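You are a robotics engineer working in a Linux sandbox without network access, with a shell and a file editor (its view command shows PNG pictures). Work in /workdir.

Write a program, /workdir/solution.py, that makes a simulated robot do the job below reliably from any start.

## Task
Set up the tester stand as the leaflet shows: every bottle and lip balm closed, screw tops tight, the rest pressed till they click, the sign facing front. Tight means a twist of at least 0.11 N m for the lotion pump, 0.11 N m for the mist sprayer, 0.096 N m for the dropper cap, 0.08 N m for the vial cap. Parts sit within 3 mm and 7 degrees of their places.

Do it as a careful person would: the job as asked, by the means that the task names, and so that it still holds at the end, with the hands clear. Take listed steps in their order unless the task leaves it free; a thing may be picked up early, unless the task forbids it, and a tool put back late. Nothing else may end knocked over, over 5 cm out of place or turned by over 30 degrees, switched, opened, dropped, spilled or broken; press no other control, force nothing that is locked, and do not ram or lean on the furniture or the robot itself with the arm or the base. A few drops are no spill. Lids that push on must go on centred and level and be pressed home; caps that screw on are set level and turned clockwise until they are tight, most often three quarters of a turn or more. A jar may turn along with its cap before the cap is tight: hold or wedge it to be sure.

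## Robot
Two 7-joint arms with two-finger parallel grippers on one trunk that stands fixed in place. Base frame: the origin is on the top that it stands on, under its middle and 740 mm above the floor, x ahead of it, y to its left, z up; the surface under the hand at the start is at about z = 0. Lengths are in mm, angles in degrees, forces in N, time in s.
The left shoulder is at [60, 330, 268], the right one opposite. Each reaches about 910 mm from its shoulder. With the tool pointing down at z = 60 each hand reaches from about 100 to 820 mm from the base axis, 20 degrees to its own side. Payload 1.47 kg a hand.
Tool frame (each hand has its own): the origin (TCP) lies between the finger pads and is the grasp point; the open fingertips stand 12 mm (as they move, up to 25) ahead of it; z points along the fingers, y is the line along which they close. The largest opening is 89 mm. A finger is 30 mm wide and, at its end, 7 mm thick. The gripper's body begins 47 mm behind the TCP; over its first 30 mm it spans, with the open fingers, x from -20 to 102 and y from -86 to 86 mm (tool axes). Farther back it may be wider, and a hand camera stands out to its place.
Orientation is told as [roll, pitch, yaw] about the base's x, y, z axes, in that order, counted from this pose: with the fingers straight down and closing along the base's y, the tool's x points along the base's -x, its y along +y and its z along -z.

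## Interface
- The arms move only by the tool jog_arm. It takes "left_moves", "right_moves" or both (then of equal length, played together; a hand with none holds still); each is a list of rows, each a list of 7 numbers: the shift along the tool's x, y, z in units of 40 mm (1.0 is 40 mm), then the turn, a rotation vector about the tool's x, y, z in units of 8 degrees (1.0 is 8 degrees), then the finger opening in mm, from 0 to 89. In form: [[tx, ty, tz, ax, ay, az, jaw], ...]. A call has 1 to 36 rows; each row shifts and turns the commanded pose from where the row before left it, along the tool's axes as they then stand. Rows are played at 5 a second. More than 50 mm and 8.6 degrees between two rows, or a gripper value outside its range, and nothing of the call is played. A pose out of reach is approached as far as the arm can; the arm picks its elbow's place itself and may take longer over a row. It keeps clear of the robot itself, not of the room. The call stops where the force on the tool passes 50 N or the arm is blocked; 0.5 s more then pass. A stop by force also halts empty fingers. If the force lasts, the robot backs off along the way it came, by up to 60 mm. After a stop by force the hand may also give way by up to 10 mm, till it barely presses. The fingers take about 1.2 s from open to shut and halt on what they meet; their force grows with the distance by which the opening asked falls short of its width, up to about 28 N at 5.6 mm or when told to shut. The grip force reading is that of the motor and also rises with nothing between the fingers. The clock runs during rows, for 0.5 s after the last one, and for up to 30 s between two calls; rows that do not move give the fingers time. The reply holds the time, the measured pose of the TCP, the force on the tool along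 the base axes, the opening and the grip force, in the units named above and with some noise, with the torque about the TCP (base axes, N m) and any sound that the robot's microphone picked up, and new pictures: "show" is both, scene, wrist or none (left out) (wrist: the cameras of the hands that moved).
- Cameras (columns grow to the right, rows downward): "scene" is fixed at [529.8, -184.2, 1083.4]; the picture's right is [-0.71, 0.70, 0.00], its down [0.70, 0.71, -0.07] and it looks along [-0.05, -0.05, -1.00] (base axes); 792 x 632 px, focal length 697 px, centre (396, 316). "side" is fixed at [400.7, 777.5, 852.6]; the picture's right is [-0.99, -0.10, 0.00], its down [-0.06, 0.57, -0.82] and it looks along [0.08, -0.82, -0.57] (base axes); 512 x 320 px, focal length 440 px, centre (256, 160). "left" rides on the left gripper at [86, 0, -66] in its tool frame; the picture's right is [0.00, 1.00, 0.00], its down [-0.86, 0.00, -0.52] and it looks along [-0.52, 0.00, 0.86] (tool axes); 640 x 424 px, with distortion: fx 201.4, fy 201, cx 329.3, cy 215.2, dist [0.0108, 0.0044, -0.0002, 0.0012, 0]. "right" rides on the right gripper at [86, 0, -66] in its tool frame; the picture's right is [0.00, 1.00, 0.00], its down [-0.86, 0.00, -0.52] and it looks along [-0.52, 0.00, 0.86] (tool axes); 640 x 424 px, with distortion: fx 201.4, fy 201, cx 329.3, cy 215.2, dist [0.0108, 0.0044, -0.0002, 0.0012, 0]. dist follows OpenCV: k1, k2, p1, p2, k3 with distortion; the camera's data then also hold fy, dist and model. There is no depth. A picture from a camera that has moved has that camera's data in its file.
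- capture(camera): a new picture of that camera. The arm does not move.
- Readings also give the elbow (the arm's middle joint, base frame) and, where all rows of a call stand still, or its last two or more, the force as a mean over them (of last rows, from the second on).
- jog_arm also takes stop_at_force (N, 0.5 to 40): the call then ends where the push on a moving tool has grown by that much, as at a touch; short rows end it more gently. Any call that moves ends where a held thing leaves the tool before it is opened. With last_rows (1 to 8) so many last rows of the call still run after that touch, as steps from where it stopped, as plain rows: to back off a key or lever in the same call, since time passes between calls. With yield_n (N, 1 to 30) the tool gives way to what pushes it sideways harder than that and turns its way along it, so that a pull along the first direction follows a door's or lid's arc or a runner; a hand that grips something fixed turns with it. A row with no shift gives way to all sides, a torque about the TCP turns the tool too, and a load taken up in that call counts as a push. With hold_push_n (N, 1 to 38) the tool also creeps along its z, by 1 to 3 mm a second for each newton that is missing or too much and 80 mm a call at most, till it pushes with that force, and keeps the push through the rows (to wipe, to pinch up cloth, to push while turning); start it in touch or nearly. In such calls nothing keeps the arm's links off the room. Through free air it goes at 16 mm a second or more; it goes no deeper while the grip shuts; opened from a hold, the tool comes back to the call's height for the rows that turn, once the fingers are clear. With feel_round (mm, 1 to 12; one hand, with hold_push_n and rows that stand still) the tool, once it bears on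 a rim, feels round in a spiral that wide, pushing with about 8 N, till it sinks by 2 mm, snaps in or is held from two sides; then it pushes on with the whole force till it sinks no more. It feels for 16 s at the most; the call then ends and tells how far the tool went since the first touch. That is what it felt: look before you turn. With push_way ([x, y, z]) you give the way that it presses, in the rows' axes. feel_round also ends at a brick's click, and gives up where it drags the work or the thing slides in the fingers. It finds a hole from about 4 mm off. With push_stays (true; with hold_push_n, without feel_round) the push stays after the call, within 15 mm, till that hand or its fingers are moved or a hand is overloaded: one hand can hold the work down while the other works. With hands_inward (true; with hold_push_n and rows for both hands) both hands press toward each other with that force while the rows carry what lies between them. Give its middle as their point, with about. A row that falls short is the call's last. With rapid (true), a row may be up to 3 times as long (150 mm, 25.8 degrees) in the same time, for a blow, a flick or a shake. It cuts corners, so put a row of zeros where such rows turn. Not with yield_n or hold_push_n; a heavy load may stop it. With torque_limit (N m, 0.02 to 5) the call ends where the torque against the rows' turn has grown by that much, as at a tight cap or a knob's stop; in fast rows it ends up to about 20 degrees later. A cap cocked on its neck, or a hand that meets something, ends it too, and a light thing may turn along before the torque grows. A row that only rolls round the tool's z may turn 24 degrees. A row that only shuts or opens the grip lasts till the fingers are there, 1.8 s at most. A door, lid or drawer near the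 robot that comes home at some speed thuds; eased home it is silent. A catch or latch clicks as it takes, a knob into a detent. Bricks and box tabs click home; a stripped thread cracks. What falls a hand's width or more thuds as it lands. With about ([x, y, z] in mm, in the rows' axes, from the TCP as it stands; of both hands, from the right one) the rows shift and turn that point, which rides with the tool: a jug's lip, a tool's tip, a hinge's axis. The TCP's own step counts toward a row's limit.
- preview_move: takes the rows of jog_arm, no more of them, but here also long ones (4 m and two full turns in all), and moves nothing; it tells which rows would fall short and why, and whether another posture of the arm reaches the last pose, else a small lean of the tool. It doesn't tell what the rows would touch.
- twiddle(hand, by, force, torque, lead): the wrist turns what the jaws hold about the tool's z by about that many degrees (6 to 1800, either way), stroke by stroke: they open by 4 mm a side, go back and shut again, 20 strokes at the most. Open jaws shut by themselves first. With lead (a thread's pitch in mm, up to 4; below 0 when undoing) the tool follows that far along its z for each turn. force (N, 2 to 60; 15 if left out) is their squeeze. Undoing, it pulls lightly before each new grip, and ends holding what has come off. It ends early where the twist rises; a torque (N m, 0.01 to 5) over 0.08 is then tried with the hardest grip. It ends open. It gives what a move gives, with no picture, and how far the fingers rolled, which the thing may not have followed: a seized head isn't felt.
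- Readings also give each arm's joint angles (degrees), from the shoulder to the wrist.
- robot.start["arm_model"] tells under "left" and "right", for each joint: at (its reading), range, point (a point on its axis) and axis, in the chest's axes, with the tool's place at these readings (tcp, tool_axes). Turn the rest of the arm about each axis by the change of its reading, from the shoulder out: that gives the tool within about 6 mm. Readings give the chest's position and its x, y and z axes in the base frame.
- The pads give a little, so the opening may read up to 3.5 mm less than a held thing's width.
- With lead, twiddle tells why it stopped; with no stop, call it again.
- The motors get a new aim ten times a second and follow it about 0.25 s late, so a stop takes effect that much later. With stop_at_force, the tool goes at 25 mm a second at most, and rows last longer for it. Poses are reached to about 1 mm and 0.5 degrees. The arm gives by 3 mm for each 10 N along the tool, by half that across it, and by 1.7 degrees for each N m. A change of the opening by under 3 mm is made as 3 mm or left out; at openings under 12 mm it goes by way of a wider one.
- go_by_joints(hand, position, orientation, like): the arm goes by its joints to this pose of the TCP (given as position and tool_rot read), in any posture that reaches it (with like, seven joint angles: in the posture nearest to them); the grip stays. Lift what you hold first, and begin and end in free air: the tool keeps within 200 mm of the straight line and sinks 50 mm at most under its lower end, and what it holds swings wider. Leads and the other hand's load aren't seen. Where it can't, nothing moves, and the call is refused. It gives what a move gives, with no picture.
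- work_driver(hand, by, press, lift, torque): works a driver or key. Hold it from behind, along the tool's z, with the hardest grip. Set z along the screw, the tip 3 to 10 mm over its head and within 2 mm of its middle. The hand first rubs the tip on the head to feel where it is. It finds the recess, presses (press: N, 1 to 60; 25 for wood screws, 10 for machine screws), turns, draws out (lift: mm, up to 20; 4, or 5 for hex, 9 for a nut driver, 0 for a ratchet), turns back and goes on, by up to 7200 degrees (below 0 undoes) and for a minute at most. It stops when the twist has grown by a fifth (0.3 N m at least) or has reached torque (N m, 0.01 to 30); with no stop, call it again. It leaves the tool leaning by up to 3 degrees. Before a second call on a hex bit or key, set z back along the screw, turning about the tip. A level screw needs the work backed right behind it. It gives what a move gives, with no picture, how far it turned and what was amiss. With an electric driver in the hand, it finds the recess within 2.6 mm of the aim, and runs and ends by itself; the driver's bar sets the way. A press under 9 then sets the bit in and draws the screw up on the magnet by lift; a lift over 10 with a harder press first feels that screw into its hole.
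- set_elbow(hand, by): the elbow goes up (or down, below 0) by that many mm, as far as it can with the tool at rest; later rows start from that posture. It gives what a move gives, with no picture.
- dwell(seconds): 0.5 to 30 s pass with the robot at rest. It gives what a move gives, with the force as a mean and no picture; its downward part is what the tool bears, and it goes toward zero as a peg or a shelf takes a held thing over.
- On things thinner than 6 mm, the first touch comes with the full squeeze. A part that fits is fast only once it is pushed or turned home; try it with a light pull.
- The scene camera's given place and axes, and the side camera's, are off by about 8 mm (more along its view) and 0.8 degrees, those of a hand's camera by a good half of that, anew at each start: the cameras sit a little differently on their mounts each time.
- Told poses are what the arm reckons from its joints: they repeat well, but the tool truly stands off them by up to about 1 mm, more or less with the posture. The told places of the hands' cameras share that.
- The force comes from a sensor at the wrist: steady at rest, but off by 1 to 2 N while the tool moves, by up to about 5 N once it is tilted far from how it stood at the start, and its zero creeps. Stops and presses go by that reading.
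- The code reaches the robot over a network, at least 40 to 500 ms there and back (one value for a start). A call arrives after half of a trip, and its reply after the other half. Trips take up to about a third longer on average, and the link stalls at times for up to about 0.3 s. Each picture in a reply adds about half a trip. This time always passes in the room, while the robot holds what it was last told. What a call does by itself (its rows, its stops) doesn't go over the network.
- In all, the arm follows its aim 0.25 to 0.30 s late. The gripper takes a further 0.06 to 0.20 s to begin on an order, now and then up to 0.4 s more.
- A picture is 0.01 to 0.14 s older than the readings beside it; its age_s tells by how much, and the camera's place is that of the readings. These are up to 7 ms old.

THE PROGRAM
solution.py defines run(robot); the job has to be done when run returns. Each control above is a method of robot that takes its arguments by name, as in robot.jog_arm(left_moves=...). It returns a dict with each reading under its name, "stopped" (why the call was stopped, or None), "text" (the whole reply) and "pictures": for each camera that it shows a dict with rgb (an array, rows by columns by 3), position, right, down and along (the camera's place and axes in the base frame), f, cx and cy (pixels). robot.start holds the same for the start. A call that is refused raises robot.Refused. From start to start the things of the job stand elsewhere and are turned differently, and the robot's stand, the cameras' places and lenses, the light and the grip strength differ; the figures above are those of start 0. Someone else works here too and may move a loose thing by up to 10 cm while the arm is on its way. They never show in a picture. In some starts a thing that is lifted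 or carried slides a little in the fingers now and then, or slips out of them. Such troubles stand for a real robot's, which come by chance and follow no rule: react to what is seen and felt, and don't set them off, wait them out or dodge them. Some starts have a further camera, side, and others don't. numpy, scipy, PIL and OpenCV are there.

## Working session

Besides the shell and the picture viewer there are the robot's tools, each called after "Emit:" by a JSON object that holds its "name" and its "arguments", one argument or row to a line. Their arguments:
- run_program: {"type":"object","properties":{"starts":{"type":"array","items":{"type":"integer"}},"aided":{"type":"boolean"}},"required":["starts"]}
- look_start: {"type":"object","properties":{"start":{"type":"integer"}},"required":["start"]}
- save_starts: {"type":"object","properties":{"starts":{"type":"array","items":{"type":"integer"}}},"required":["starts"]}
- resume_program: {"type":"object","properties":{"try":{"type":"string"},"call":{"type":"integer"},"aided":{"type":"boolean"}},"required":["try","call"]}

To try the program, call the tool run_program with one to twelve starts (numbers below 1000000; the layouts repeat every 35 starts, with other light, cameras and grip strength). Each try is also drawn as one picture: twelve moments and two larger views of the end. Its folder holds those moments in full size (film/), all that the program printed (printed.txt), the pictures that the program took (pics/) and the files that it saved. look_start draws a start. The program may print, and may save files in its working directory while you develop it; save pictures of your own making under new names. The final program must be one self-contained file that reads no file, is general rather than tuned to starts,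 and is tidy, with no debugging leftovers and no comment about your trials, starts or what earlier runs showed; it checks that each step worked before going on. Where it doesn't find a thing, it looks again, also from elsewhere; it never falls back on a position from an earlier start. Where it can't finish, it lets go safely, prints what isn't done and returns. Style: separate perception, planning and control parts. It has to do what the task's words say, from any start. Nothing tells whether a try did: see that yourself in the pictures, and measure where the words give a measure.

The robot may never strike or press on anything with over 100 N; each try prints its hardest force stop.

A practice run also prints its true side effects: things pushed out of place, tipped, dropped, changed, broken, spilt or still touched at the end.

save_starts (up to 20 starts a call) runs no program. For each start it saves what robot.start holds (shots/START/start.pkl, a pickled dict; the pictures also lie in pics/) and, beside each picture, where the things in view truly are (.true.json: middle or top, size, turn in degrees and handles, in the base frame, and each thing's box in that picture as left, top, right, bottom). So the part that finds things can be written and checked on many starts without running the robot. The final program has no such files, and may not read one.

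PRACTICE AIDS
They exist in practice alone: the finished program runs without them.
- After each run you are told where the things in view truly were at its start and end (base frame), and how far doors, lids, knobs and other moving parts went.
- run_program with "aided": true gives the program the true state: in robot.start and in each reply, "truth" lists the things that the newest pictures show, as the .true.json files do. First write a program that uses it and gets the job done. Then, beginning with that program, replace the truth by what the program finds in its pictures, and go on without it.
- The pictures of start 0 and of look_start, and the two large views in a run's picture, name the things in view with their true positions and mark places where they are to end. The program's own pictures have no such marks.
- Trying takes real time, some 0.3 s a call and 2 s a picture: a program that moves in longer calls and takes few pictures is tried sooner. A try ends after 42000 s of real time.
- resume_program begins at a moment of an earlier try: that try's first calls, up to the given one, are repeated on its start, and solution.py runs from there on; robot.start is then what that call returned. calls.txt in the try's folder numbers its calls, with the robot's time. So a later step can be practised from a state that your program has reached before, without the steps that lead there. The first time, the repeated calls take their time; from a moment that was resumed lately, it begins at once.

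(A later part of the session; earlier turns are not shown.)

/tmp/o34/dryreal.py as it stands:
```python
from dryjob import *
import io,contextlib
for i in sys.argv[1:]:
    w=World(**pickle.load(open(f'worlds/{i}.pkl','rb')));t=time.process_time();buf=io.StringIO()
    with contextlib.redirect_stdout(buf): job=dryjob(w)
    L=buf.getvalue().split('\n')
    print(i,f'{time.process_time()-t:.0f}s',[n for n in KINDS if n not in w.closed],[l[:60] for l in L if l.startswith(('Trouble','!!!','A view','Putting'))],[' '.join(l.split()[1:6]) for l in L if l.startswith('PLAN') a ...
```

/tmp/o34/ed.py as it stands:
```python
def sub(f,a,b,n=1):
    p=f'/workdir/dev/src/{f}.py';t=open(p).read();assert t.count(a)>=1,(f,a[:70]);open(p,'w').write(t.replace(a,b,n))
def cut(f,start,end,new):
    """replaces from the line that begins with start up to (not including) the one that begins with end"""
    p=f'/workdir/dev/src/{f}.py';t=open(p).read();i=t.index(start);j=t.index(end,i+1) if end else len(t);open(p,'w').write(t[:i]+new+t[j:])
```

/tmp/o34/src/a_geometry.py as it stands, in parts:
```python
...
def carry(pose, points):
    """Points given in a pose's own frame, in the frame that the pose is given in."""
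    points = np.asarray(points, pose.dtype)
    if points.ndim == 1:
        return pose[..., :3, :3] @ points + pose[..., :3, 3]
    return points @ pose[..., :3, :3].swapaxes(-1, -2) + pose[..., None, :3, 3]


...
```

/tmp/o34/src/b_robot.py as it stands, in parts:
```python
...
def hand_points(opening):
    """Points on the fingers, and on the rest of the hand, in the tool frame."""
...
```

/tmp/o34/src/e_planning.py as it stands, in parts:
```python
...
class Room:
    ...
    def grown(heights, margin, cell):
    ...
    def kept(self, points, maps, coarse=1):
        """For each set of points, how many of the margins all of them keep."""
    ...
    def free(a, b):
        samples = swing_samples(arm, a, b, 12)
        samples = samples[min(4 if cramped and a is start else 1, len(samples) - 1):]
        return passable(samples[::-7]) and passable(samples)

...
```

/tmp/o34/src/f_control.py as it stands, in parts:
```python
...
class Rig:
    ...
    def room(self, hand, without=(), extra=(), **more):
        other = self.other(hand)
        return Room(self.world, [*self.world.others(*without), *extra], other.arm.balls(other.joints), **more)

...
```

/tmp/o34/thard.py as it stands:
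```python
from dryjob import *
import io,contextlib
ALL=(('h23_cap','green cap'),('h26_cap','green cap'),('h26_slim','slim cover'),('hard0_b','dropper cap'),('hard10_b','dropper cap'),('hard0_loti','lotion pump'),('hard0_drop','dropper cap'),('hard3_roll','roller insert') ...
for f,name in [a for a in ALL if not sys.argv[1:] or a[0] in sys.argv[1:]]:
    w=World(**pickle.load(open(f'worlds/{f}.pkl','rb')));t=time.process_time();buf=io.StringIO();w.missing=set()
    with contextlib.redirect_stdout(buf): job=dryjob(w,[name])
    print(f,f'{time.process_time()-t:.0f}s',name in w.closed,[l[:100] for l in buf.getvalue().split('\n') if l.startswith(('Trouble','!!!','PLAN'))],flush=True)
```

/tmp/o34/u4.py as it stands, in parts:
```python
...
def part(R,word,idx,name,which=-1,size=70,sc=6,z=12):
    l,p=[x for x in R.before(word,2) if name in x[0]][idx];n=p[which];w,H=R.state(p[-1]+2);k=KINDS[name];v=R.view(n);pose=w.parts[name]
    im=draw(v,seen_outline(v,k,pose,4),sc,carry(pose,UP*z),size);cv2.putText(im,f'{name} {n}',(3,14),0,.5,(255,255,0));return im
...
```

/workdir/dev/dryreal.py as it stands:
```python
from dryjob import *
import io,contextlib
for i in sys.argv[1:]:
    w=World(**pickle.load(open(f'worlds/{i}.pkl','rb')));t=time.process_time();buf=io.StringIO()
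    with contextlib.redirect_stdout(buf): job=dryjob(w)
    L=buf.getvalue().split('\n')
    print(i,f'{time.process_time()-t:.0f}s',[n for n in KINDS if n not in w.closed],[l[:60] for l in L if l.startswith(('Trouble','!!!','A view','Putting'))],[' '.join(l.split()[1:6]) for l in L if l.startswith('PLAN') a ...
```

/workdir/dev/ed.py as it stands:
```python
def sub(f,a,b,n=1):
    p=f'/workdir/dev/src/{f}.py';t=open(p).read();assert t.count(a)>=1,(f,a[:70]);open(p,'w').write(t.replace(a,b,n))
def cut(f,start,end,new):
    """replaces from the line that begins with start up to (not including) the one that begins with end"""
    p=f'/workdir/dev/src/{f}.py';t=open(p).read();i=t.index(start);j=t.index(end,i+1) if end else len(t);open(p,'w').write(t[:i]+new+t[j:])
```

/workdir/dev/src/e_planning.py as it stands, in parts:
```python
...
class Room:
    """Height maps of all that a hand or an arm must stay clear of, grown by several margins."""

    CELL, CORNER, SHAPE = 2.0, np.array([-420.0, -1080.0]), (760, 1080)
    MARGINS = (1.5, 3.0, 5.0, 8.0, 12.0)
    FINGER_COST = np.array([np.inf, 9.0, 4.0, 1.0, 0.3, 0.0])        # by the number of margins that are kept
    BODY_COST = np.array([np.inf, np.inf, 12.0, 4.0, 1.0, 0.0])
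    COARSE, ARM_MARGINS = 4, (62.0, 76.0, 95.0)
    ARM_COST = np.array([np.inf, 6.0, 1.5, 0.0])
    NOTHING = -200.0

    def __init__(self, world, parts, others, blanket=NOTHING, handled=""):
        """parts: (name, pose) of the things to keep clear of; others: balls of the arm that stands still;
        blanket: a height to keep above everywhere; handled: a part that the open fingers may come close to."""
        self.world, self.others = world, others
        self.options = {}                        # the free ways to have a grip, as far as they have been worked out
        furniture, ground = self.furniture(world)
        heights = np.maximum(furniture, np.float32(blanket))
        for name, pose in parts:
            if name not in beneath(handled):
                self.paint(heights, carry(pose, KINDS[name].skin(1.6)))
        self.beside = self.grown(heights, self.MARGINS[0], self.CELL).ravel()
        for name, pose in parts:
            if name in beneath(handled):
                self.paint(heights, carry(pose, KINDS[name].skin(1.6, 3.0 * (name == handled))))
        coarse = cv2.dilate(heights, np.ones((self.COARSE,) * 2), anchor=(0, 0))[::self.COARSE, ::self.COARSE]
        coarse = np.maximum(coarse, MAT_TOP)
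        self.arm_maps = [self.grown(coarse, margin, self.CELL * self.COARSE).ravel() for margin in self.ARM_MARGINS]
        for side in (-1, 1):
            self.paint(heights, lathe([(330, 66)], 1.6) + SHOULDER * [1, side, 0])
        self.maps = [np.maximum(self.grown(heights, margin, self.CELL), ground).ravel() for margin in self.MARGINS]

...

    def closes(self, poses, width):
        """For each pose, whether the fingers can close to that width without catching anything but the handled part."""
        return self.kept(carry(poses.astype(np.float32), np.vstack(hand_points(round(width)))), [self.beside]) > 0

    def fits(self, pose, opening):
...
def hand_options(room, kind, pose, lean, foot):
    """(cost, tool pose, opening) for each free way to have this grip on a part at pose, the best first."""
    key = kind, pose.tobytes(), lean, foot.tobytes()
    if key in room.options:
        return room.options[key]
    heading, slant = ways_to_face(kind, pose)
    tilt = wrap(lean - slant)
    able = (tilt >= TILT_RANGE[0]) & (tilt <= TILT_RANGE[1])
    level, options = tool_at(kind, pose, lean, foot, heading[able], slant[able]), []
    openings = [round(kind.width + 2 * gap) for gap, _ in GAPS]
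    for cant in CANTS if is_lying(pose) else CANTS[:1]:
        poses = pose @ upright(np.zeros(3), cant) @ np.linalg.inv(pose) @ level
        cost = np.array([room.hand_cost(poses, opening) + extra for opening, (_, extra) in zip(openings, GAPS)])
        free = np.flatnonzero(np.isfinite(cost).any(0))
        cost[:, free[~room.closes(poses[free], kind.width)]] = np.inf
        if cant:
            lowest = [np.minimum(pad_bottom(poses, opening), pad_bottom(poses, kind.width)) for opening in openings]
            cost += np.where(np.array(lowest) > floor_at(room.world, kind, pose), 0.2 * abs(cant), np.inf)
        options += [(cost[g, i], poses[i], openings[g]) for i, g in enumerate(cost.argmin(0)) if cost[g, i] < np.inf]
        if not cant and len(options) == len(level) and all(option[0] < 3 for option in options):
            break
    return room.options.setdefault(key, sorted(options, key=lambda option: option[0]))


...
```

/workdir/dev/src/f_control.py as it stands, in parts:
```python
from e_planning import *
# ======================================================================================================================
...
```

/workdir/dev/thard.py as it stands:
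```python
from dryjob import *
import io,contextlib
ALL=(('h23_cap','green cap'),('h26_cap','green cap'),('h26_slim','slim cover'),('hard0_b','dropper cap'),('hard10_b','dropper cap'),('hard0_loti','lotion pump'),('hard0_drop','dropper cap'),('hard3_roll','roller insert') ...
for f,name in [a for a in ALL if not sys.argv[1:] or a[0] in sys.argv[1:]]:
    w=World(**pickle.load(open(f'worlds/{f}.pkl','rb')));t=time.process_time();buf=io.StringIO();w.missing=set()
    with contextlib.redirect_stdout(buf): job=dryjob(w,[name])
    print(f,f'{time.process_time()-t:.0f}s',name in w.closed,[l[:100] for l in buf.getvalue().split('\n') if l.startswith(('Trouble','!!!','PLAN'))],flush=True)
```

```bash
cd /workdir/dev; cat > e6.py <<'E'
from ed import *
sub('e_planning','''        self.beside = self.grown(heights, self.MARGINS[0], self.CELL).ravel()
''','''        self.beside = [heights.flatten(), self.grown(heights, self.MARGINS[0], self.CELL).ravel()]
''')
sub('e_planning','''    def closes(self, poses, width):
        """For each pose, whether the fingers can close to that width without catching anything but the handled part."""
        return self.kept(carry(poses.astype(np.float32), np.vstack(hand_points(round(width)))), [self.beside]) > 0
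''','''    def closing_cost(self, poses, width):
        """For each pose, how likely the fingers are to catch a neighbour of the handled part as they close on it."""
        points = carry(poses.astype(np.float32), np.vstack(hand_points(round(width))))
        return self.CLOSING_COST[self.kept(points, self.beside)]
''')
sub('e_planning','''    COARSE, ARM_MARGINS''','''    CLOSING_COST = np.array([40.0, 12.0, 0.0])
    COARSE, ARM_MARGINS''')
sub('e_planning','''        cost[:, free[~room.closes(poses[free], kind.width)]] = np.inf
''','''        cost[:, free] += room.closing_cost(poses[free], kind.width)
''')
E
python e6.py; grep -n "closes(" src/*.py; (timeout 550 python thard.py > /tmp/d0.txt 2>&1 &) ; timeout 550 python dryreal.py 3 5 > /tmp/d1.txt 2>&1; sleep 30; cat /tmp/d0.txt /tmp/d1.txt
```

```text
h23_cap 29s True ['PLAN green cap 70.0 right span17 [-9.   0.   9.5] (45, 0, 35, 52.2) (-180, 65, 35, 1.8)', 'PLAN green cap 13.2 right span17 [ 6.5 -0.  20.5] (0, 25, 35, 1.5) (0, 0, 35, 0.6)', 'PLAN green cap 10.4 right span17 [-18.5  -0.   21.3] (-180, -5, 35, 0.5) (-245, 85, 35, 5.3)']
h26_cap 1s True ['PLAN green cap 8.2 right span17 [ 2.5 -0.  31.2] (-95, -15, 35, 2.4) (-35, -15, 35, 1.1)']
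h26_slim 23s True ['PLAN slim cover 14.4 right span27 [ 10.5 -13.4  18.8] (-71, -40, 45, 4.6) (-45, -40, 45, 0.6)', 'PLAN slim cover 5.6 right span22 [-21.    0.   17.5] (-135, 0, 40, 0.9) (-245, 90, 40, 2.5)']
hard0_b 21s True ['PLAN dropper cap 22.6 right span6 [13.5 -0.  21.7] (-81, -5, 18, 9.8) (-45, -5, 24, 0.8)', 'PLAN dropper cap 5.5 right span23 [-59.  -0.  25.] (-225, -5, 41, 0.5) (-245, 85, 41, 2.1)']
hard10_b 10s False ['Trouble: no way is found to bring the dropper cap to its place.', 'Trouble: no way is found to bring the dropper cap to its place.']
hard0_loti 5s True ['PLAN lotion pump 21.6 right span27 [-53.    0.   57.2] (-65, -29, 35, 9.0) (0, -30, 45, 0.5)', 'PLAN lotion pump 5.5 right span27 [-83.1   0.   33.7] (0, -10, 45, 0.6) (-225, 80, 45, 2.0)']
hard0_drop 14s True ['PLAN dropper cap 14.2 right span6 [-16.3  -0.   17.3] (-258, 10, 24, 4.6) (-225, 10, 24, 0.3)', 'PLAN dropper cap 8.4 right span23 [-59.2   0.   17.4] (-225, 0, 35, 1.7) (-245, 90, 41, 3.9)']
hard3_roll 30s True ['PLAN roller insert 22.7 right span21 [12.  10.5 20.5] (-3, -10, 39, 11.2) (0, -10, 39, 1.4)', 'PLAN roller insert 7.5 right span15 [-23.2   0.   20.5] (-270, 0, 33, 0.8) (-225, 90, 33, 1.8)']
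hard5_drop 15s True ['PLAN dropper cap 25.4 right span23 [-38.9  -0.   11.5] (-29, 10, 31, 13.3) (-225, 10, 41, 1.6)', 'PLAN dropper cap 5.6 right span23 [-59.   0.  25.] (-225, -5, 41, 0.5) (-245, 85, 41, 2.2)']
3 80s [] [] ['roller insert 23.9 right span21', 'wide cover 27.9 right span25', 'vial cap 18.8 right span21']
5 59s [] ['!!! jog leaves the reach [  96.   -28.   -47.3  152.5  153.4'] ['dropper cap 25.3 right span23', 'roller insert 17.3 right span21', 'vial cap 17.6 right span21']
```

```bash
cd /workdir/dev; sed -i 's/CLOSING_COST = np.array(\[40.0, 12.0, 0.0\])/CLOSING_COST = np.array([np.inf, 12.0, 0.0])/' src/e_planning.py; (timeout 550 python thard.py h23_cap h26_cap h26_slim > /tmp/d0.txt 2>&1 &) ; timeout 550 python dryreal.py 3 > /tmp/d1.txt 2>&1; sleep 5; cat /tmp/d0.txt /tmp/d1.txt
```

```text
h23_cap 18s True ['PLAN purple cap 13.6 right span17 [-18.3   0.   31.7] (-305, 30, 35, 3.2) (5, 30, 35, 0.4)', 'PLAN green cap 21.4 right span17 [-2.7  0.  15. ] (-245, 55, 35, 0.9) (-45, -10, 35, 1.4)', 'PLAN green cap 18.2 right span17 [-9.5 -0.  19.7] (-225, -20, 29, 3.2) (-225, 5, 35, 1.3)', 'PLAN green cap 12.7 right span17 [-18.5  -0.   21.3] (-225, -5, 35, 2.3) (-245, 85, 35, 5.9)']
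h26_cap 1s True ['PLAN green cap 8.2 right span17 [ 2.5 -0.  31.2] (-95, -15, 35, 2.4) (-35, -15, 35, 1.1)']
h26_slim 24s True ['PLAN slim cover 14.4 right span27 [ 10.5 -13.4  18.8] (-71, -40, 45, 4.6) (-45, -40, 45, 0.6)', 'PLAN slim cover 5.6 right span22 [-21.    0.   17.5] (-135, 0, 40, 0.9) (-245, 90, 40, 2.5)']
3 75s [] [] ['roller insert 23.9 right span21', 'wide cover 27.9 right span25', 'vial cap 18.8 right span21']
```

```bash
cd /workdir/dev; rm -f resume.txt; python build.py; df -h /workdir | tail -1
```

```text
3287 lines
/dev/vda        252G  6.0G   76G   8% /
```

Emit:
{"name": "run_program", "arguments": {
  "starts": [23,26,29,31,33,34,1,2,4,8]
}}

```text
start 23: the program ran to its end; ended at 1742 s after 1104 calls; force stops 0; side effects: none; picture: runs/035_start23/film.png
truly, at the start (base frame, mm): lotion bottle middle [585.0, -510.0, 53.0], turned -45.0 degrees; mist bottle middle [640.0, -576.0, 48.0], turned 135.0 degrees; serum bottle middle [683.0, -618.0, 40.0], turned 135.0 degrees; scent vial middle [813.0, -448.0, 40.0], turned 144.0 degrees; lip balm tube middle [620.0, -282.0, 38.0], turned 41.0 degrees; lip balm tube middle [485.0, -541.0, 8.0], turned -45.0 degrees; lip balm tube middle [785.0, -509.0, 38.0], turned -73.0 degrees; lip balm tube middle [736.0, -609.0, 38.0], turned 61.0 degrees; header sign middle [432.0, -417.0, 63.0], turned 135.0 degrees; lotion pump middle [275.0, -338.0, 12.0], turned -133.0 degrees; wide clear cover middle [242.0, -23.0, 14.0], turned -172.0 degrees; mist sprayer middle [274.0, -218.0, 60.0], turned 135.0 degrees; slim clear cover middle [187.0, -235.0, 11.0], turned 46.0 degrees; dropper cap middle [411.0, -84.0, 20.0], turned -68.0 degrees; roller insert middle [264.0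, -156.0, 15.0], turned 49.0 degrees; vial cap middle [325.0, 54.0, 11.0], turned 76.0 degrees
truly, at the end (base frame, mm): lotion bottle middle [570.0, -409.0, 79.0], turned -71.0 degrees; mist bottle middle [522.0, -360.0, 74.0], turned 125.0 degrees; serum bottle middle [478.0, -315.0, 66.0], turned 145.0 degrees; scent vial middle [436.0, -275.0, 66.0], turned -79.0 degrees; lip balm tube middle [612.0, -365.0, 46.0], turned 61.0 degrees; lip balm tube middle [570.0, -322.0, 46.0], turned 59.0 degrees; lip balm tube middle [528.0, -280.0, 46.0], turned 138.0 degrees; lip balm tube middle [485.0, -237.0, 46.0], turned 111.0 degrees; header sign middle [476.0, -375.0, 89.0], turned 135.0 degrees; lotion pump middle [570.0, -409.0, 97.0], turned -96.0 degrees; wide clear cover middle [570.0, -409.0, 141.0], turned 97.0 degrees; mist sprayer middle [522.0, -360.0, 92.0], turned 115.0 degrees; slim clear cover middle [522.0, -360.0, 131.0], turned 82.0 degrees; dropper cap middle [478.0, -315.0, 85.0], turned 66.0 degrees; roller insert middle [436.0, -275.0, 101.0], turned 85.0 degrees; vial cap middle [436.0, -275.0, 101.0], turned 62.0 degrees
Trouble: the slim cover is held upside down.
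Trouble: the fingers did not get down to the green cap (stopped in row 2 (right hand): the force on the tool changed by as much as was asked; the commanded pose now lies on the row's line, as far along as the tool got).
The stand is set up.
CPU 195 WALL 2672 calls 1104

start 26: the program ran to its end; ended at 1846 s after 1197 calls; force stops 1, the hardest at 59 N; side effects: none; picture: runs/035_start26/film.png
truly, at the start (base frame, mm): lotion bottle middle [591.0, -527.0, 53.0], turned 135.0 degrees; mist bottle middle [640.0, -576.0, 48.0], turned 135.0 degrees; serum bottle middle [683.0, -618.0, 40.0], turned 135.0 degrees; scent vial middle [506.0, -581.0, 10.0], turned -45.0 degrees; lip balm tube middle [803.0, -597.0, 8.0], turned 45.0 degrees; lip balm tube middle [714.0, -503.0, 38.0], turned -136.0 degrees; lip balm tube middle [624.0, -277.0, 38.0], turned -127.0 degrees; lip balm tube middle [774.0, -480.0, 38.0], turned -106.0 degrees; header sign middle [432.0, -417.0, 63.0], turned 135.0 degrees; lotion pump middle [395.0, -210.0, 22.0], turned -48.0 degrees; wide clear cover middle [384.0, -83.0, 22.0], turned 21.0 degrees; mist sprayer middle [274.0, -218.0, 60.0], turned 135.0 degrees; slim clear cover middle [130.0, -224.0, 11.0], turned 64.0 degrees; dropper cap middle [365.0, -6.0, 20.0], turned -97.0 degrees; roller insert middle [235.0, -280.0, 8.0], turned 49.0 degrees; vial cap middle [238.0, -114.0, 19.0], turned 179.0 degrees
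truly, at the end (base frame, mm): lotion bottle middle [570.0, -408.0, 79.0], turned 120.0 degrees; mist bottle middle [522.0, -361.0, 74.0], turned 91.0 degrees; serum bottle middle [477.0, -315.0, 66.0], turned 159.0 degrees; scent vial middle [435.0, -275.0, 66.0], turned 9.0 degrees; lip balm tube middle [612.0, -365.0, 46.0], turned -42.0 degrees; lip balm tube middle [569.0, -323.0, 46.0], turned -175.0 degrees; lip balm tube middle [526.0, -281.0, 46.0], turned -97.0 degrees; lip balm tube middle [484.0, -237.0, 46.0], turned -67.0 degrees; header sign middle [475.0, -375.0, 89.0], turned 135.0 degrees; lotion pump middle [570.0, -408.0, 97.0], turned 65.0 degrees; wide clear cover middle [570.0, -408.0, 141.0], turned -29.0 degrees; mist sprayer middle [522.0, -361.0, 92.0], turned 115.0 degrees; slim clear cover middle [522.0, -361.0, 131.0], turned -156.0 degrees; dropper cap middle [477.0, -315.0, 85.0], turned 161.0 degrees; roller insert middle [435.0, -275.0, 101.0], turned 52.0 degrees; vial cap middle [435.0, -275.0, 101.0], turned 87.0 degrees
Trouble: the right hand did not get where it was sent (stopped in row 2 (right hand): the force on the tool passed its limit at 59 N (the readings are from after the stop); the commanded pose is now the measured one).
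Trouble: the right hand did not get where it was sent (it fell short).
The stand is set up.
CPU 239 WALL 2855 calls 1197

start 29: the program ran to its end; ended at 2022 s after 1187 calls; force stops 0; side effects: none; picture: runs/035_start29/film.png
truly, at the start (base frame, mm): lotion bottle middle [591.0, -527.0, 53.0], turned 135.0 degrees; mist bottle middle [640.0, -576.0, 48.0], turned 135.0 degrees; serum bottle middle [683.0, -618.0, 40.0], turned 135.0 degrees; scent vial middle [746.0, -368.0, 40.0], turned -78.0 degrees; lip balm tube middle [768.0, -464.0, 38.0], turned 104.0 degrees; lip balm tube middle [600.0, -260.0, 38.0], turned 61.0 degrees; lip balm tube middle [567.0, -566.0, 38.0], turned 128.0 degrees; lip balm tube middle [531.0, -204.0, 38.0], turned -56.0 degrees; header sign middle [432.0, -417.0, 63.0], turned 135.0 degrees; lotion pump middle [261.0, -307.0, 13.0], turned -120.0 degrees; wide clear cover middle [202.0, -116.0, 12.0], turned 46.0 degrees; mist sprayer middle [274.0, -218.0, 60.0], turned 135.0 degrees; slim clear cover middle [261.0, -3.0, 11.0], turned 164.0 degrees; dropper cap middle [406.0, -93.0, 19.0], turned -80.0 degrees; roller insert middle [322.0, -238.0, 15.0], turned 66.0 degrees; vial cap middle [328.0, 5.0, 15.0], turned 167.0 degrees
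truly, at the end (base frame, mm): lotion bottle middle [571.0, -410.0, 79.0], turned 114.0 degrees; mist bottle middle [523.0, -362.0, 74.0], turned 128.0 degrees; serum bottle middle [477.0, -315.0, 66.0], turned 153.0 degrees; scent vial middle [436.0, -276.0, 66.0], turned -123.0 degrees; lip balm tube middle [612.0, -365.0, 46.0], turned 4.0 degrees; lip balm tube middle [569.0, -324.0, 46.0], turned 121.0 degrees; lip balm tube middle [527.0, -280.0, 46.0], turned 161.0 degrees; lip balm tube middle [485.0, -239.0, 46.0], turned -36.0 degrees; header sign middle [475.0, -376.0, 89.0], turned 135.0 degrees; lotion pump middle [571.0, -410.0, 97.0], turned -103.0 degrees; wide clear cover middle [571.0, -410.0, 141.0], turned -16.0 degrees; mist sprayer middle [523.0, -362.0, 92.0], turned -156.0 degrees; slim clear cover middle [523.0, -362.0, 131.0], turned 70.0 degrees; dropper cap middle [477.0, -315.0, 85.0], turned 7.0 degrees; roller insert middle [436.0, -276.0, 101.0], turned 58.0 degrees; vial cap middle [436.0, -276.0, 101.0], turned 60.0 degrees
Trouble: the wide cover is held upside down.
Trouble: the wide cover is held upside down.
Trouble: the wide cover is not to be found.
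The stand is set up.
CPU 264 WALL 3126 calls 1187

start 31: the program ran to its end; ended at 3004 s after 1914 calls; force stops 0; side effects: none; picture: runs/035_start31/film.png
truly, at the start (base frame, mm): lotion bottle middle [555.0, -491.0, 53.0], turned 135.0 degrees; mist bottle middle [605.0, -541.0, 48.0], turned 135.0 degrees; serum bottle middle [647.0, -583.0, 40.0], turned 135.0 degrees; scent vial middle [648.0, -455.0, 40.0], turned -11.0 degrees; lip balm tube middle [769.0, -505.0, 38.0], turned 128.0 degrees; lip balm tube middle [540.0, -541.0, 38.0], turned 142.0 degrees; lip balm tube middle [720.0, -413.0, 38.0], turned 22.0 degrees; lip balm tube middle [689.0, -321.0, 38.0], turned 76.0 degrees; header sign middle [396.0, -382.0, 63.0], turned 135.0 degrees; lotion pump middle [281.0, -59.0, 22.0], turned -6.0 degrees; wide clear cover middle [313.0, 65.0, 14.0], turned -41.0 degrees; mist sprayer middle [239.0, -182.0, 60.0], turned 135.0 degrees; slim clear cover middle [419.0, -89.0, 19.0], turned -16.0 degrees; dropper cap middle [173.0, -80.0, 12.0], turned 52.0 degrees; roller insert middle [214.0, -201.0, 16.0], turned 32.0 degrees; vial cap middle [231.0, -268.0, 11.0], turned -137.0 degrees
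truly, at the end (base frame, mm): lotion bottle middle [537.0, -373.0, 79.0], turned 143.0 degrees; mist bottle middle [490.0, -326.0, 74.0], turned 126.0 degrees; serum bottle middle [445.0, -281.0, 66.0], turned -169.0 degrees; scent vial middle [404.0, -239.0, 66.0], turned -3.0 degrees; lip balm tube middle [579.0, -329.0, 46.0], turned 19.0 degrees; lip balm tube middle [537.0, -287.0, 46.0], turned -8.0 degrees; lip balm tube middle [495.0, -244.0, 46.0], turned 20.0 degrees; lip balm tube middle [452.0, -202.0, 46.0], turned 55.0 degrees; header sign middle [355.0, -430.0, 24.0], turned 131.0 degrees; lotion pump middle [537.0, -373.0, 97.0], turned 92.0 degrees; wide clear cover middle [537.0, -373.0, 141.0], turned -100.0 degrees; mist sprayer middle [490.0, -326.0, 92.0], turned 165.0 degrees; slim clear cover middle [490.0, -326.0, 131.0], turned 81.0 degrees; dropper cap middle [445.0, -281.0, 85.0], turned 29.0 degrees; roller insert middle [404.0, -239.0, 101.0], turned 68.0 degrees; vial cap middle [404.0, -239.0, 101.0], turned 91.0 degrees
Trouble: the right hand did not get where it was sent (it fell short).
Trouble: the right hand did not get where it was sent (it fell short).
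Trouble: the sign is not to be found.
Trouble: the sign is not to be found.
Trouble: the sign is no longer as it was.
Trouble: the sign is not to be found.
Trouble: the sign is no longer as it was.
Trouble: the sign is not to be found.
Not done: sign.
CPU 448 WALL 4084 calls 1914

start 33: the program ran to its end; ended at 1900 s after 983 calls; force stops 0; side effects: none; picture: runs/035_start33/film.png
truly, at the start (base frame, mm): lotion bottle middle [591.0, -527.0, 53.0], turned 135.0 degrees; mist bottle middle [640.0, -576.0, 48.0], turned 135.0 degrees; serum bottle middle [683.0, -618.0, 40.0], turned 135.0 degrees; scent vial middle [785.0, -442.0, 40.0], turned -136.0 degrees; lip balm tube middle [798.0, -489.0, 38.0], turned -158.0 degrees; lip balm tube middle [803.0, -536.0, 38.0], turned 121.0 degrees; lip balm tube middle [738.0, -637.0, 30.0], turned -126.0 degrees; lip balm tube middle [570.0, -219.0, 38.0], turned 121.0 degrees; header sign middle [432.0, -417.0, 63.0], turned 135.0 degrees; lotion pump middle [345.0, -19.0, 22.0], turned -71.0 degrees; wide clear cover middle [308.0, -303.0, 22.0], turned 55.0 degrees; mist sprayer middle [274.0, -218.0, 60.0], turned 135.0 degrees; slim clear cover middle [219.0, -77.0, 11.0], turned 15.0 degrees; dropper cap middle [363.0, -214.0, 20.0], turned -132.0 degrees; roller insert middle [492.0, -107.0, 16.0], turned 170.0 degrees; vial cap middle [434.0, -88.0, 19.0], turned -77.0 degrees
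truly, at the end (base frame, mm): lotion bottle middle [570.0, -409.0, 79.0], turned 124.0 degrees; mist bottle middle [522.0, -361.0, 74.0], turned 131.0 degrees; serum bottle middle [477.0, -316.0, 66.0], turned 150.0 degrees; scent vial middle [436.0, -275.0, 66.0], turned 167.0 degrees; lip balm tube middle [611.0, -366.0, 46.0], turned 103.0 degrees; lip balm tube middle [569.0, -323.0, 46.0], turned -6.0 degrees; lip balm tube middle [527.0, -280.0, 46.0], turned 154.0 degrees; lip balm tube middle [484.0, -238.0, 46.0], turned 111.0 degrees; header sign middle [475.0, -376.0, 89.0], turned 135.0 degrees; lotion pump middle [570.0, -409.0, 97.0], turned 137.0 degrees; wide clear cover middle [570.0, -409.0, 141.0], turned 50.0 degrees; mist sprayer middle [522.0, -361.0, 92.0], turned -176.0 degrees; slim clear cover middle [522.0, -361.0, 131.0], turned 75.0 degrees; dropper cap middle [477.0, -316.0, 85.0], turned -159.0 degrees; vial cap middle [436.0, -275.0, 101.0], turned 96.0 degrees; balm cap middle [611.0, -366.0, 71.0], turned -143.0 degrees
The stand is set up.
CPU 175 WALL 2894 calls 983

start 34: the program ran to its end; ended at 1694 s after 1016 calls; force stops 0; side effects: none; picture: runs/035_start34/film.png
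truly, at the start (base frame, mm): lotion bottle middle [591.0, -527.0, 53.0], turned 135.0 degrees; mist bottle middle [617.0, -577.0, 48.0], turned 46.0 degrees; serum bottle middle [683.0, -618.0, 40.0], turned 135.0 degrees; scent vial middle [629.0, -287.0, 40.0], turned 78.0 degrees; lip balm tube middle [724.0, -652.0, 30.0], turned 102.0 degrees; lip balm tube middle [755.0, -623.0, 30.0], turned 147.0 degrees; lip balm tube middle [661.0, -470.0, 38.0], turned 20.0 degrees; lip balm tube middle [808.0, -482.0, 38.0], turned 110.0 degrees; header sign middle [432.0, -417.0, 63.0], turned 135.0 degrees; lotion pump middle [211.0, -292.0, 13.0], turned -168.0 degrees; wide clear cover middle [158.0, -163.0, 14.0], turned -60.0 degrees; mist sprayer middle [274.0, -218.0, 60.0], turned 135.0 degrees; slim clear cover middle [251.0, -99.0, 18.0], turned -150.0 degrees; dropper cap middle [178.0, -252.0, 11.0], turned -171.0 degrees; roller insert middle [204.0, -73.0, 7.0], turned 130.0 degrees; vial cap middle [402.0, -143.0, 19.0], turned 137.0 degrees
truly, at the end (base frame, mm): lotion bottle middle [569.0, -409.0, 79.0], turned 128.0 degrees; mist bottle middle [522.0, -360.0, 74.0], turned 35.0 degrees; serum bottle middle [477.0, -316.0, 66.0], turned 152.0 degrees; scent vial middle [436.0, -274.0, 66.0], turned 61.0 degrees; lip balm tube middle [611.0, -365.0, 46.0], turned -48.0 degrees; lip balm tube middle [569.0, -322.0, 46.0], turned 47.0 degrees; lip balm tube middle [527.0, -280.0, 46.0], turned 41.0 degrees; lip balm tube middle [484.0, -238.0, 46.0], turned -8.0 degrees; header sign middle [475.0, -375.0, 89.0], turned 135.0 degrees; lotion pump middle [569.0, -409.0, 97.0], turned -69.0 degrees; wide clear cover middle [569.0, -409.0, 141.0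], turned 170.0 degrees; mist sprayer middle [522.0, -360.0, 92.0], turned -51.0 degrees; slim clear cover middle [522.0, -360.0, 131.0], turned 55.0 degrees; dropper cap middle [477.0, -316.0, 85.0], turned 19.0 degrees; roller insert middle [436.0, -274.0, 101.0], turned 35.0 degrees; vial cap middle [436.0, -274.0, 101.0], turned 42.0 degrees
Trouble: the right arm was stopped on its way (stopped (right hand): the held thing left the tool; the commanded pose is now the measured one).
Putting down: the mist sprayer slipped out of the fingers.
The stand is set up.
CPU 163 WALL 2562 calls 1016

start 1: the program ran to its end; ended at 1690 s after 1060 calls; force stops 0; side effects: none; picture: runs/035_start1/film.png
truly, at the start (base frame, mm): lotion bottle middle [572.0, -481.0, 53.0], turned 48.0 degrees; mist bottle middle [605.0, -541.0, 48.0], turned 135.0 degrees; serum bottle middle [647.0, -583.0, 40.0], turned 135.0 degrees; scent vial middle [668.0, -475.0, 40.0], turned 114.0 degrees; lip balm tube middle [549.0, -530.0, 38.0], turned -104.0 degrees; lip balm tube middle [714.0, -407.0, 38.0], turned -67.0 degrees; lip balm tube middle [703.0, -564.0, 38.0], turned 72.0 degrees; lip balm tube middle [553.0, -609.0, 8.0], turned -46.0 degrees; header sign middle [396.0, -382.0, 63.0], turned 135.0 degrees; lotion pump middle [385.0, -3.0, 22.0], turned -147.0 degrees; wide clear cover middle [417.0, -101.0, 22.0], turned 180.0 degrees; mist sprayer middle [239.0, -182.0, 60.0], turned 135.0 degrees; slim clear cover middle [295.0, 59.0, 11.0], turned 150.0 degrees; dropper cap middle [112.0, -154.0, 12.0], turned -102.0 degrees; roller insert middle [165.0, -122.0, 15.0], turned -119.0 degrees; vial cap middle [166.0, -6.0, 11.0], turned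 112.0 degrees
truly, at the end (base frame, mm): lotion bottle middle [534.0, -373.0, 79.0], turned 32.0 degrees; mist bottle middle [486.0, -325.0, 74.0], turned 160.0 degrees; serum bottle middle [441.0, -280.0, 66.0], turned -163.0 degrees; scent vial middle [400.0, -239.0, 66.0], turned 118.0 degrees; lip balm tube middle [576.0, -329.0, 46.0], turned -94.0 degrees; lip balm tube middle [534.0, -287.0, 46.0], turned -106.0 degrees; lip balm tube middle [491.0, -244.0, 46.0], turned 42.0 degrees; lip balm tube middle [449.0, -203.0, 46.0], turned 55.0 degrees; header sign middle [440.0, -340.0, 89.0], turned 135.0 degrees; lotion pump middle [534.0, -373.0, 97.0], turned 72.0 degrees; wide clear cover middle [534.0, -373.0, 141.0], turned 140.0 degrees; mist sprayer middle [486.0, -325.0, 92.0], turned -171.0 degrees; slim clear cover middle [486.0, -325.0, 131.0], turned 69.0 degrees; dropper cap middle [441.0, -280.0, 85.0], turned 33.0 degrees; roller insert middle [400.0, -239.0, 101.0], turned 71.0 degrees; vial cap middle [400.0, -239.0, 101.0], turned 85.0 degrees
The stand is set up.
CPU 176 WALL 2517 calls 1060

start 2: the program ran to its end; ended at 1723 s after 989 calls; force stops 0; side effects: none; picture: runs/035_start2/film.png
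truly, at the start (base frame, mm): lotion bottle middle [591.0, -527.0, 53.0], turned 135.0 degrees; mist bottle middle [640.0, -576.0, 48.0], turned 135.0 degrees; serum bottle middle [752.0, -669.0, 14.0], turned -131.0 degrees; scent vial middle [725.0, -341.0, 40.0], turned -158.0 degrees; lip balm tube middle [790.0, -427.0, 38.0], turned -138.0 degrees; lip balm tube middle [678.0, -540.0, 38.0], turned 177.0 degrees; lip balm tube middle [651.0, -631.0, 38.0], turned 179.0 degrees; lip balm tube middle [676.0, -663.0, 38.0], turned -127.0 degrees; header sign middle [432.0, -417.0, 63.0], turned 135.0 degrees; lotion pump middle [299.0, -148.0, 22.0], turned 25.0 degrees; wide clear cover middle [458.0, -99.0, 22.0], turned 171.0 degrees; mist sprayer middle [274.0, -218.0, 60.0], turned 135.0 degrees; slim clear cover middle [373.0, -186.0, 19.0], turned -134.0 degrees; dropper cap middle [352.0, -44.0, 20.0], turned -82.0 degrees; roller insert middle [166.0, -149.0, 8.0], turned -14.0 degrees; vial cap middle [336.0, 49.0, 11.0], turned 147.0 degrees
truly, at the end (base frame, mm): lotion bottle middle [569.0, -408.0, 79.0], turned 132.0 degrees; mist bottle middle [521.0, -360.0, 74.0], turned 135.0 degrees; serum bottle middle [477.0, -314.0, 66.0], turned 135.0 degrees; scent vial middle [435.0, -274.0, 66.0], turned 167.0 degrees; lip balm tube middle [611.0, -365.0, 46.0], turned 112.0 degrees; lip balm tube middle [569.0, -323.0, 46.0], turned 147.0 degrees; lip balm tube middle [527.0, -280.0, 46.0], turned 139.0 degrees; lip balm tube middle [484.0, -237.0, 46.0], turned -76.0 degrees; header sign middle [475.0, -375.0, 89.0], turned 135.0 degrees; lotion pump middle [569.0, -408.0, 97.0], turned 55.0 degrees; wide clear cover middle [569.0, -408.0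, 141.0], turned 130.0 degrees; mist sprayer middle [521.0, -360.0, 92.0], turned 118.0 degrees; slim clear cover middle [521.0, -360.0, 131.0], turned 88.0 degrees; dropper cap middle [477.0, -314.0, 85.0], turned -10.0 degrees; roller insert middle [435.0, -274.0, 101.0], turned 96.0 degrees; vial cap middle [435.0, -274.0, 101.0], turned 99.0 degrees
The stand is set up.
CPU 144 WALL 2671 calls 989

start 4: the program ran to its end; ended at 1817 s after 999 calls; force stops 0; side effects: none; picture: runs/035_start4/film.png
truly, at the start (base frame, mm): lotion bottle middle [568.0, -521.0, 53.0], turned 78.0 degrees; mist bottle middle [640.0, -576.0, 48.0], turned 135.0 degrees; serum bottle middle [704.0, -648.0, 40.0], turned -51.0 degrees; scent vial middle [682.0, -477.0, 40.0], turned -150.0 degrees; lip balm tube middle [600.0, -207.0, 38.0], turned 133.0 degrees; lip balm tube middle [756.0, -588.0, 38.0], turned -126.0 degrees; lip balm tube middle [652.0, -532.0, 38.0], turned -114.0 degrees; lip balm tube middle [696.0, -593.0, 38.0], turned -53.0 degrees; header sign middle [431.0, -417.0, 63.0], turned 135.0 degrees; lotion pump middle [212.0, -254.0, 22.0], turned -128.0 degrees; wide clear cover middle [344.0, 1.0, 22.0], turned 116.0 degrees; mist sprayer middle [274.0, -218.0, 60.0], turned 135.0 degrees; slim clear cover middle [416.0, -26.0, 19.0], turned -85.0 degrees; dropper cap middle [470.0, -127.0, 20.0], turned -56.0 degrees; roller insert middle [345.0, -155.0, 16.0], turned 56.0 degrees; vial cap middle [194.0, -182.0, 19.0], turned 13.0 degrees
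truly, at the end (base frame, mm): lotion bottle middle [571.0, -409.0, 79.0], turned 63.0 degrees; mist bottle middle [522.0, -361.0, 74.0], turned 144.0 degrees; serum bottle middle [476.0, -316.0, 66.0], turned -57.0 degrees; scent vial middle [436.0, -274.0, 66.0], turned -152.0 degrees; lip balm tube middle [611.0, -365.0, 46.0], turned 163.0 degrees; lip balm tube middle [569.0, -323.0, 46.0], turned 134.0 degrees; lip balm tube middle [527.0, -280.0, 46.0], turned -93.0 degrees; lip balm tube middle [484.0, -238.0, 46.0], turned -73.0 degrees; header sign middle [475.0, -375.0, 89.0], turned 135.0 degrees; lotion pump middle [571.0, -409.0, 97.0], turned 115.0 degrees; wide clear cover middle [571.0, -409.0, 141.0], turned 109.0 degrees; mist sprayer middle [522.0, -361.0, 92.0], turned -177.0 degrees; slim clear cover middle [522.0, -361.0, 131.0], turned 66.0 degrees; dropper cap middle [476.0, -316.0, 85.0], turned -22.0 degrees; roller insert middle [436.0, -274.0, 101.0], turned 67.0 degrees; vial cap middle [436.0, -274.0, 101.0], turned 97.0 degrees
The stand is set up.
CPU 157 WALL 2720 calls 999

start 8: the program ran to its end; ended at 1665 s after 1078 calls; force stops 0; side effects: none; picture: runs/035_start8/film.png
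truly, at the start (base frame, mm): lotion bottle middle [591.0, -527.0, 53.0], turned 135.0 degrees; mist bottle middle [640.0, -593.0, 48.0], turned 46.0 degrees; serum bottle middle [683.0, -618.0, 40.0], turned 135.0 degrees; scent vial middle [772.0, -476.0, 40.0], turned 158.0 degrees; lip balm tube middle [622.0, -442.0, 38.0], turned -37.0 degrees; lip balm tube middle [656.0, -276.0, 38.0], turned 83.0 degrees; lip balm tube middle [794.0, -400.0, 38.0], turned 4.0 degrees; lip balm tube middle [724.0, -371.0, 38.0], turned -23.0 degrees; header sign middle [432.0, -417.0, 63.0], turned 135.0 degrees; lotion pump middle [270.0, -320.0, 14.0], turned 10.0 degrees; wide clear cover middle [480.0, -135.0, 22.0], turned -132.0 degrees; mist sprayer middle [274.0, -218.0, 60.0], turned 135.0 degrees; slim clear cover middle [374.0, 2.0, 19.0], turned -12.0 degrees; dropper cap middle [186.0, -244.0, 12.0], turned 169.0 degrees; roller insert middle [145.0, -131.0, 8.0], turned 126.0 degrees; vial cap middle [433.0, -65.0, 19.0], turned 115.0 degrees
truly, at the end (base frame, mm): lotion bottle middle [571.0, -409.0, 79.0], turned 121.0 degrees; mist bottle middle [523.0, -361.0, 74.0], turned 13.0 degrees; serum bottle middle [476.0, -315.0, 66.0], turned 147.0 degrees; scent vial middle [436.0, -275.0, 66.0], turned 95.0 degrees; lip balm tube middle [611.0, -365.0, 46.0], turned 43.0 degrees; lip balm tube middle [569.0, -322.0, 46.0], turned -97.0 degrees; lip balm tube middle [527.0, -281.0, 46.0], turned -96.0 degrees; lip balm tube middle [484.0, -238.0, 46.0], turned -33.0 degrees; header sign middle [475.0, -375.0, 89.0], turned 135.0 degrees; lotion pump middle [571.0, -409.0, 97.0], turned 122.0 degrees; wide clear cover middle [571.0, -409.0, 141.0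], turned 177.0 degrees; mist sprayer middle [523.0, -361.0, 92.0], turned 128.0 degrees; slim clear cover middle [523.0, -361.0, 131.0], turned 61.0 degrees; dropper cap middle [476.0, -315.0, 85.0], turned 52.0 degrees; roller insert middle [436.0, -275.0, 101.0], turned 121.0 degrees; vial cap middle [436.0, -275.0, 101.0], turned 90.0 degrees
Trouble: the right hand did not get where it was sent (it fell short).
The stand is set up.
CPU 165 WALL 2597 calls 1078
```

```bash
cd /workdir/dev; cat tr.sh g.sh; ./tr.sh 035_start31 "sign" 200 | head -90
```

```text
#!/bin/bash
# tr.sh RUN PATTERN [WIDTH] : debug lines of the steps that match
awk -v p="$2" '/^#[0-9]+ /{split($1,a,"#");n=a[2];next} /^STEP/{on=($0~p)} on{print n": "$0}' /workdir/runs/$1/out.txt | cut -c1-${3:-150}
#!/bin/bash
# g.sh RUN FROM TO [WIDTH] : raw log lines
awk -v a=$2 -v b=$3 '/^#[0-9]+ /{split($1,x,"#");n=x[2]} n>=a&&n<=b' /workdir/runs/$1/out.txt | cut -c1-${4:-200}
1012: STEP sign
1019: LOCATE sign set() [  0.4 119.7 105.6] [ 3.9  2.3 -0.1] h46 t0
1019: PLAN sign 2.5 right span4 [  0.    0.7 110.1] (-180, 0, 22, 2.0) (-180, 0, 22, 0.5)
1022: SIGHT sign 1.00 1.00 n64 d0.42 [ 0.3 -0.4  0. ]
1024: SIGHT sign 0.89 0.96 n107 d0.34 [-0.4 -0.4  0.1]
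1029: HOLD 1.00 n63 d0.44 [-0.3  0.2 -0.1] 0.2
1031: HOLD 1.00 n64 d0.53 [0.2 0.  0.3] 0.0
1035: HOLD 1.00 n130 d0.43 [-0.1 -0.  -0.5] 0.2
1035: WAYUP False
1035: STAND 0.84 [0.7 0.7 0.2]
1039: TIP 0.0 85.0 stopped in row 10 (right hand): the force on the tool changed by as much as was asked; the commanded pose now lies on the row's line, as far along as the tool got [[-86.6, -0.7, 3.9
1043: Trouble: the right hand did not get where it was sent (it fell short).
1046: HOLD 0.85 n72 d0.92 [-0.   0.2 -0.2] 0.1
1049: STEP sign
1056: LOCATE sign set() [ -5.8 129.4 105. ] [ -3.2 -10.6 -10.5] h-132 t1
1056: PLAN sign 1.3 right span4 [ -0.1  -1.2 110. ] (-180, 0, 22, 0.8) (-180, 0, 22, 0.5)
1059: SIGHT sign 1.00 1.00 n67 d0.51 [ 0.8 -0.4  0. ]
1061: SIGHT sign 0.85 0.96 n111 d0.36 [-0.4 -0.5  0.1]
1066: HOLD 0.98 n61 d0.46 [-0.3  0.  -0. ] 0.5
1068: HOLD 0.98 n66 d0.50 [-0.1  0.2 -0.3] 0.0
1072: HOLD 0.98 n129 d0.51 [0.  0.  0.1] 0.1
1072: WAYUP False
1072: STAND 0.86 [ 0.1 -0.2  0. ]
1076: TIP 0.0 85.0 stopped in row 10 (right hand): the force on the tool changed by as much as was asked; the commanded pose now lies on the row's line, as far along as the tool got [[-85.8, -0.3, 3.5
1080: Trouble: the right hand did not get where it was sent (it fell short).
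1083: HOLD 0.88 n67 d0.89 [-0.  -0.2 -0.2] 0.1
1086: STEP sign
1092: LOCATE sign {'sign'} [ -5.4 128.6 119.7] [0. 0. 0.] h-95 t1
1149: LOCATE sign {'sign'} [ 50.5 205.6 105.5] [0. 0. 0.] h40 t0
1198: LOCATE sign {'sign'} [ 45.8 207.2 105.5] [0. 0. 0.] h43 t0
1204: LOCATE sign {'sign'} [ -5.4 128.6 119.7] [0. 0. 0.] h-95 t1
1204: Trouble: the sign is not to be found.
1204: STEP sign
1364: LOCATE sign {'sign'} [ -5.4 128.6 119.7] [0. 0. 0.] h-95 t1
1364: Trouble: the sign is not to be found.
1364: STEP sign
1517: LOCATE sign set() [ -5.2 127.2 119.7] [0.9 1.1 0. ] h-93 t1
1517: PLAN sign 1.3 right span4 [ -0.7  -0.8 110. ] (-181, 0, 22, 0.8) (-180, 0, 22, 0.5)
1520: SIGHT sign 0.14 0.14 n66 d3.00 [0.4 0.4 0. ]
1520: AGAIN 0.14 [0.4 0.4 0. ] 0
1520: Trouble: the sign is no longer as it was.
1520: STEP sign
1526: LOCATE sign {'sign'} [ -5.2 127.2 119.7] [0. 0. 0.] h-93 t1
1636: LOCATE sign {'sign'} [ -5.2 127.2 119.7] [0. 0. 0.] h-93 t1
1636: Trouble: the sign is not to be found.
1636: STEP sign
1791: LOCATE sign set() [ -4.9 127.3 119.7] [-0.3  0.1 -0. ] h-114 t1
1791: PLAN sign 1.3 right span4 [ -0.7  -1.6 110. ] (-180, 0, 22, 0.8) (-180, 0, 22, 0.5)
1794: SIGHT sign 0.15 0.15 n66 d3.00 [0.5 0.5 0. ]
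1794: AGAIN 0.15 [0.5 0.5 0. ] 0
1794: Trouble: the sign is no longer as it was.
1794: STEP sign
1800: LOCATE sign {'sign'} [ -4.9 127.3 119.7] [0. 0. 0.] h-114 t1
1858: LOCATE sign {'sign'} [ 46.4 207.4 105.5] [0. 0. 0.] h43 t1
1907: LOCATE sign {'sign'} [ 46.5 207.5 105.5] [0. 0. 0.] h42 t1
1913: LOCATE sign {'sign'} [ -4.9 127.3 119.7] [0. 0. 0.] h-114 t1
1913: Trouble: the sign is not to be found.
1914: Not done: sign.
1914: CPU 448 WALL 4084 calls 1914
```

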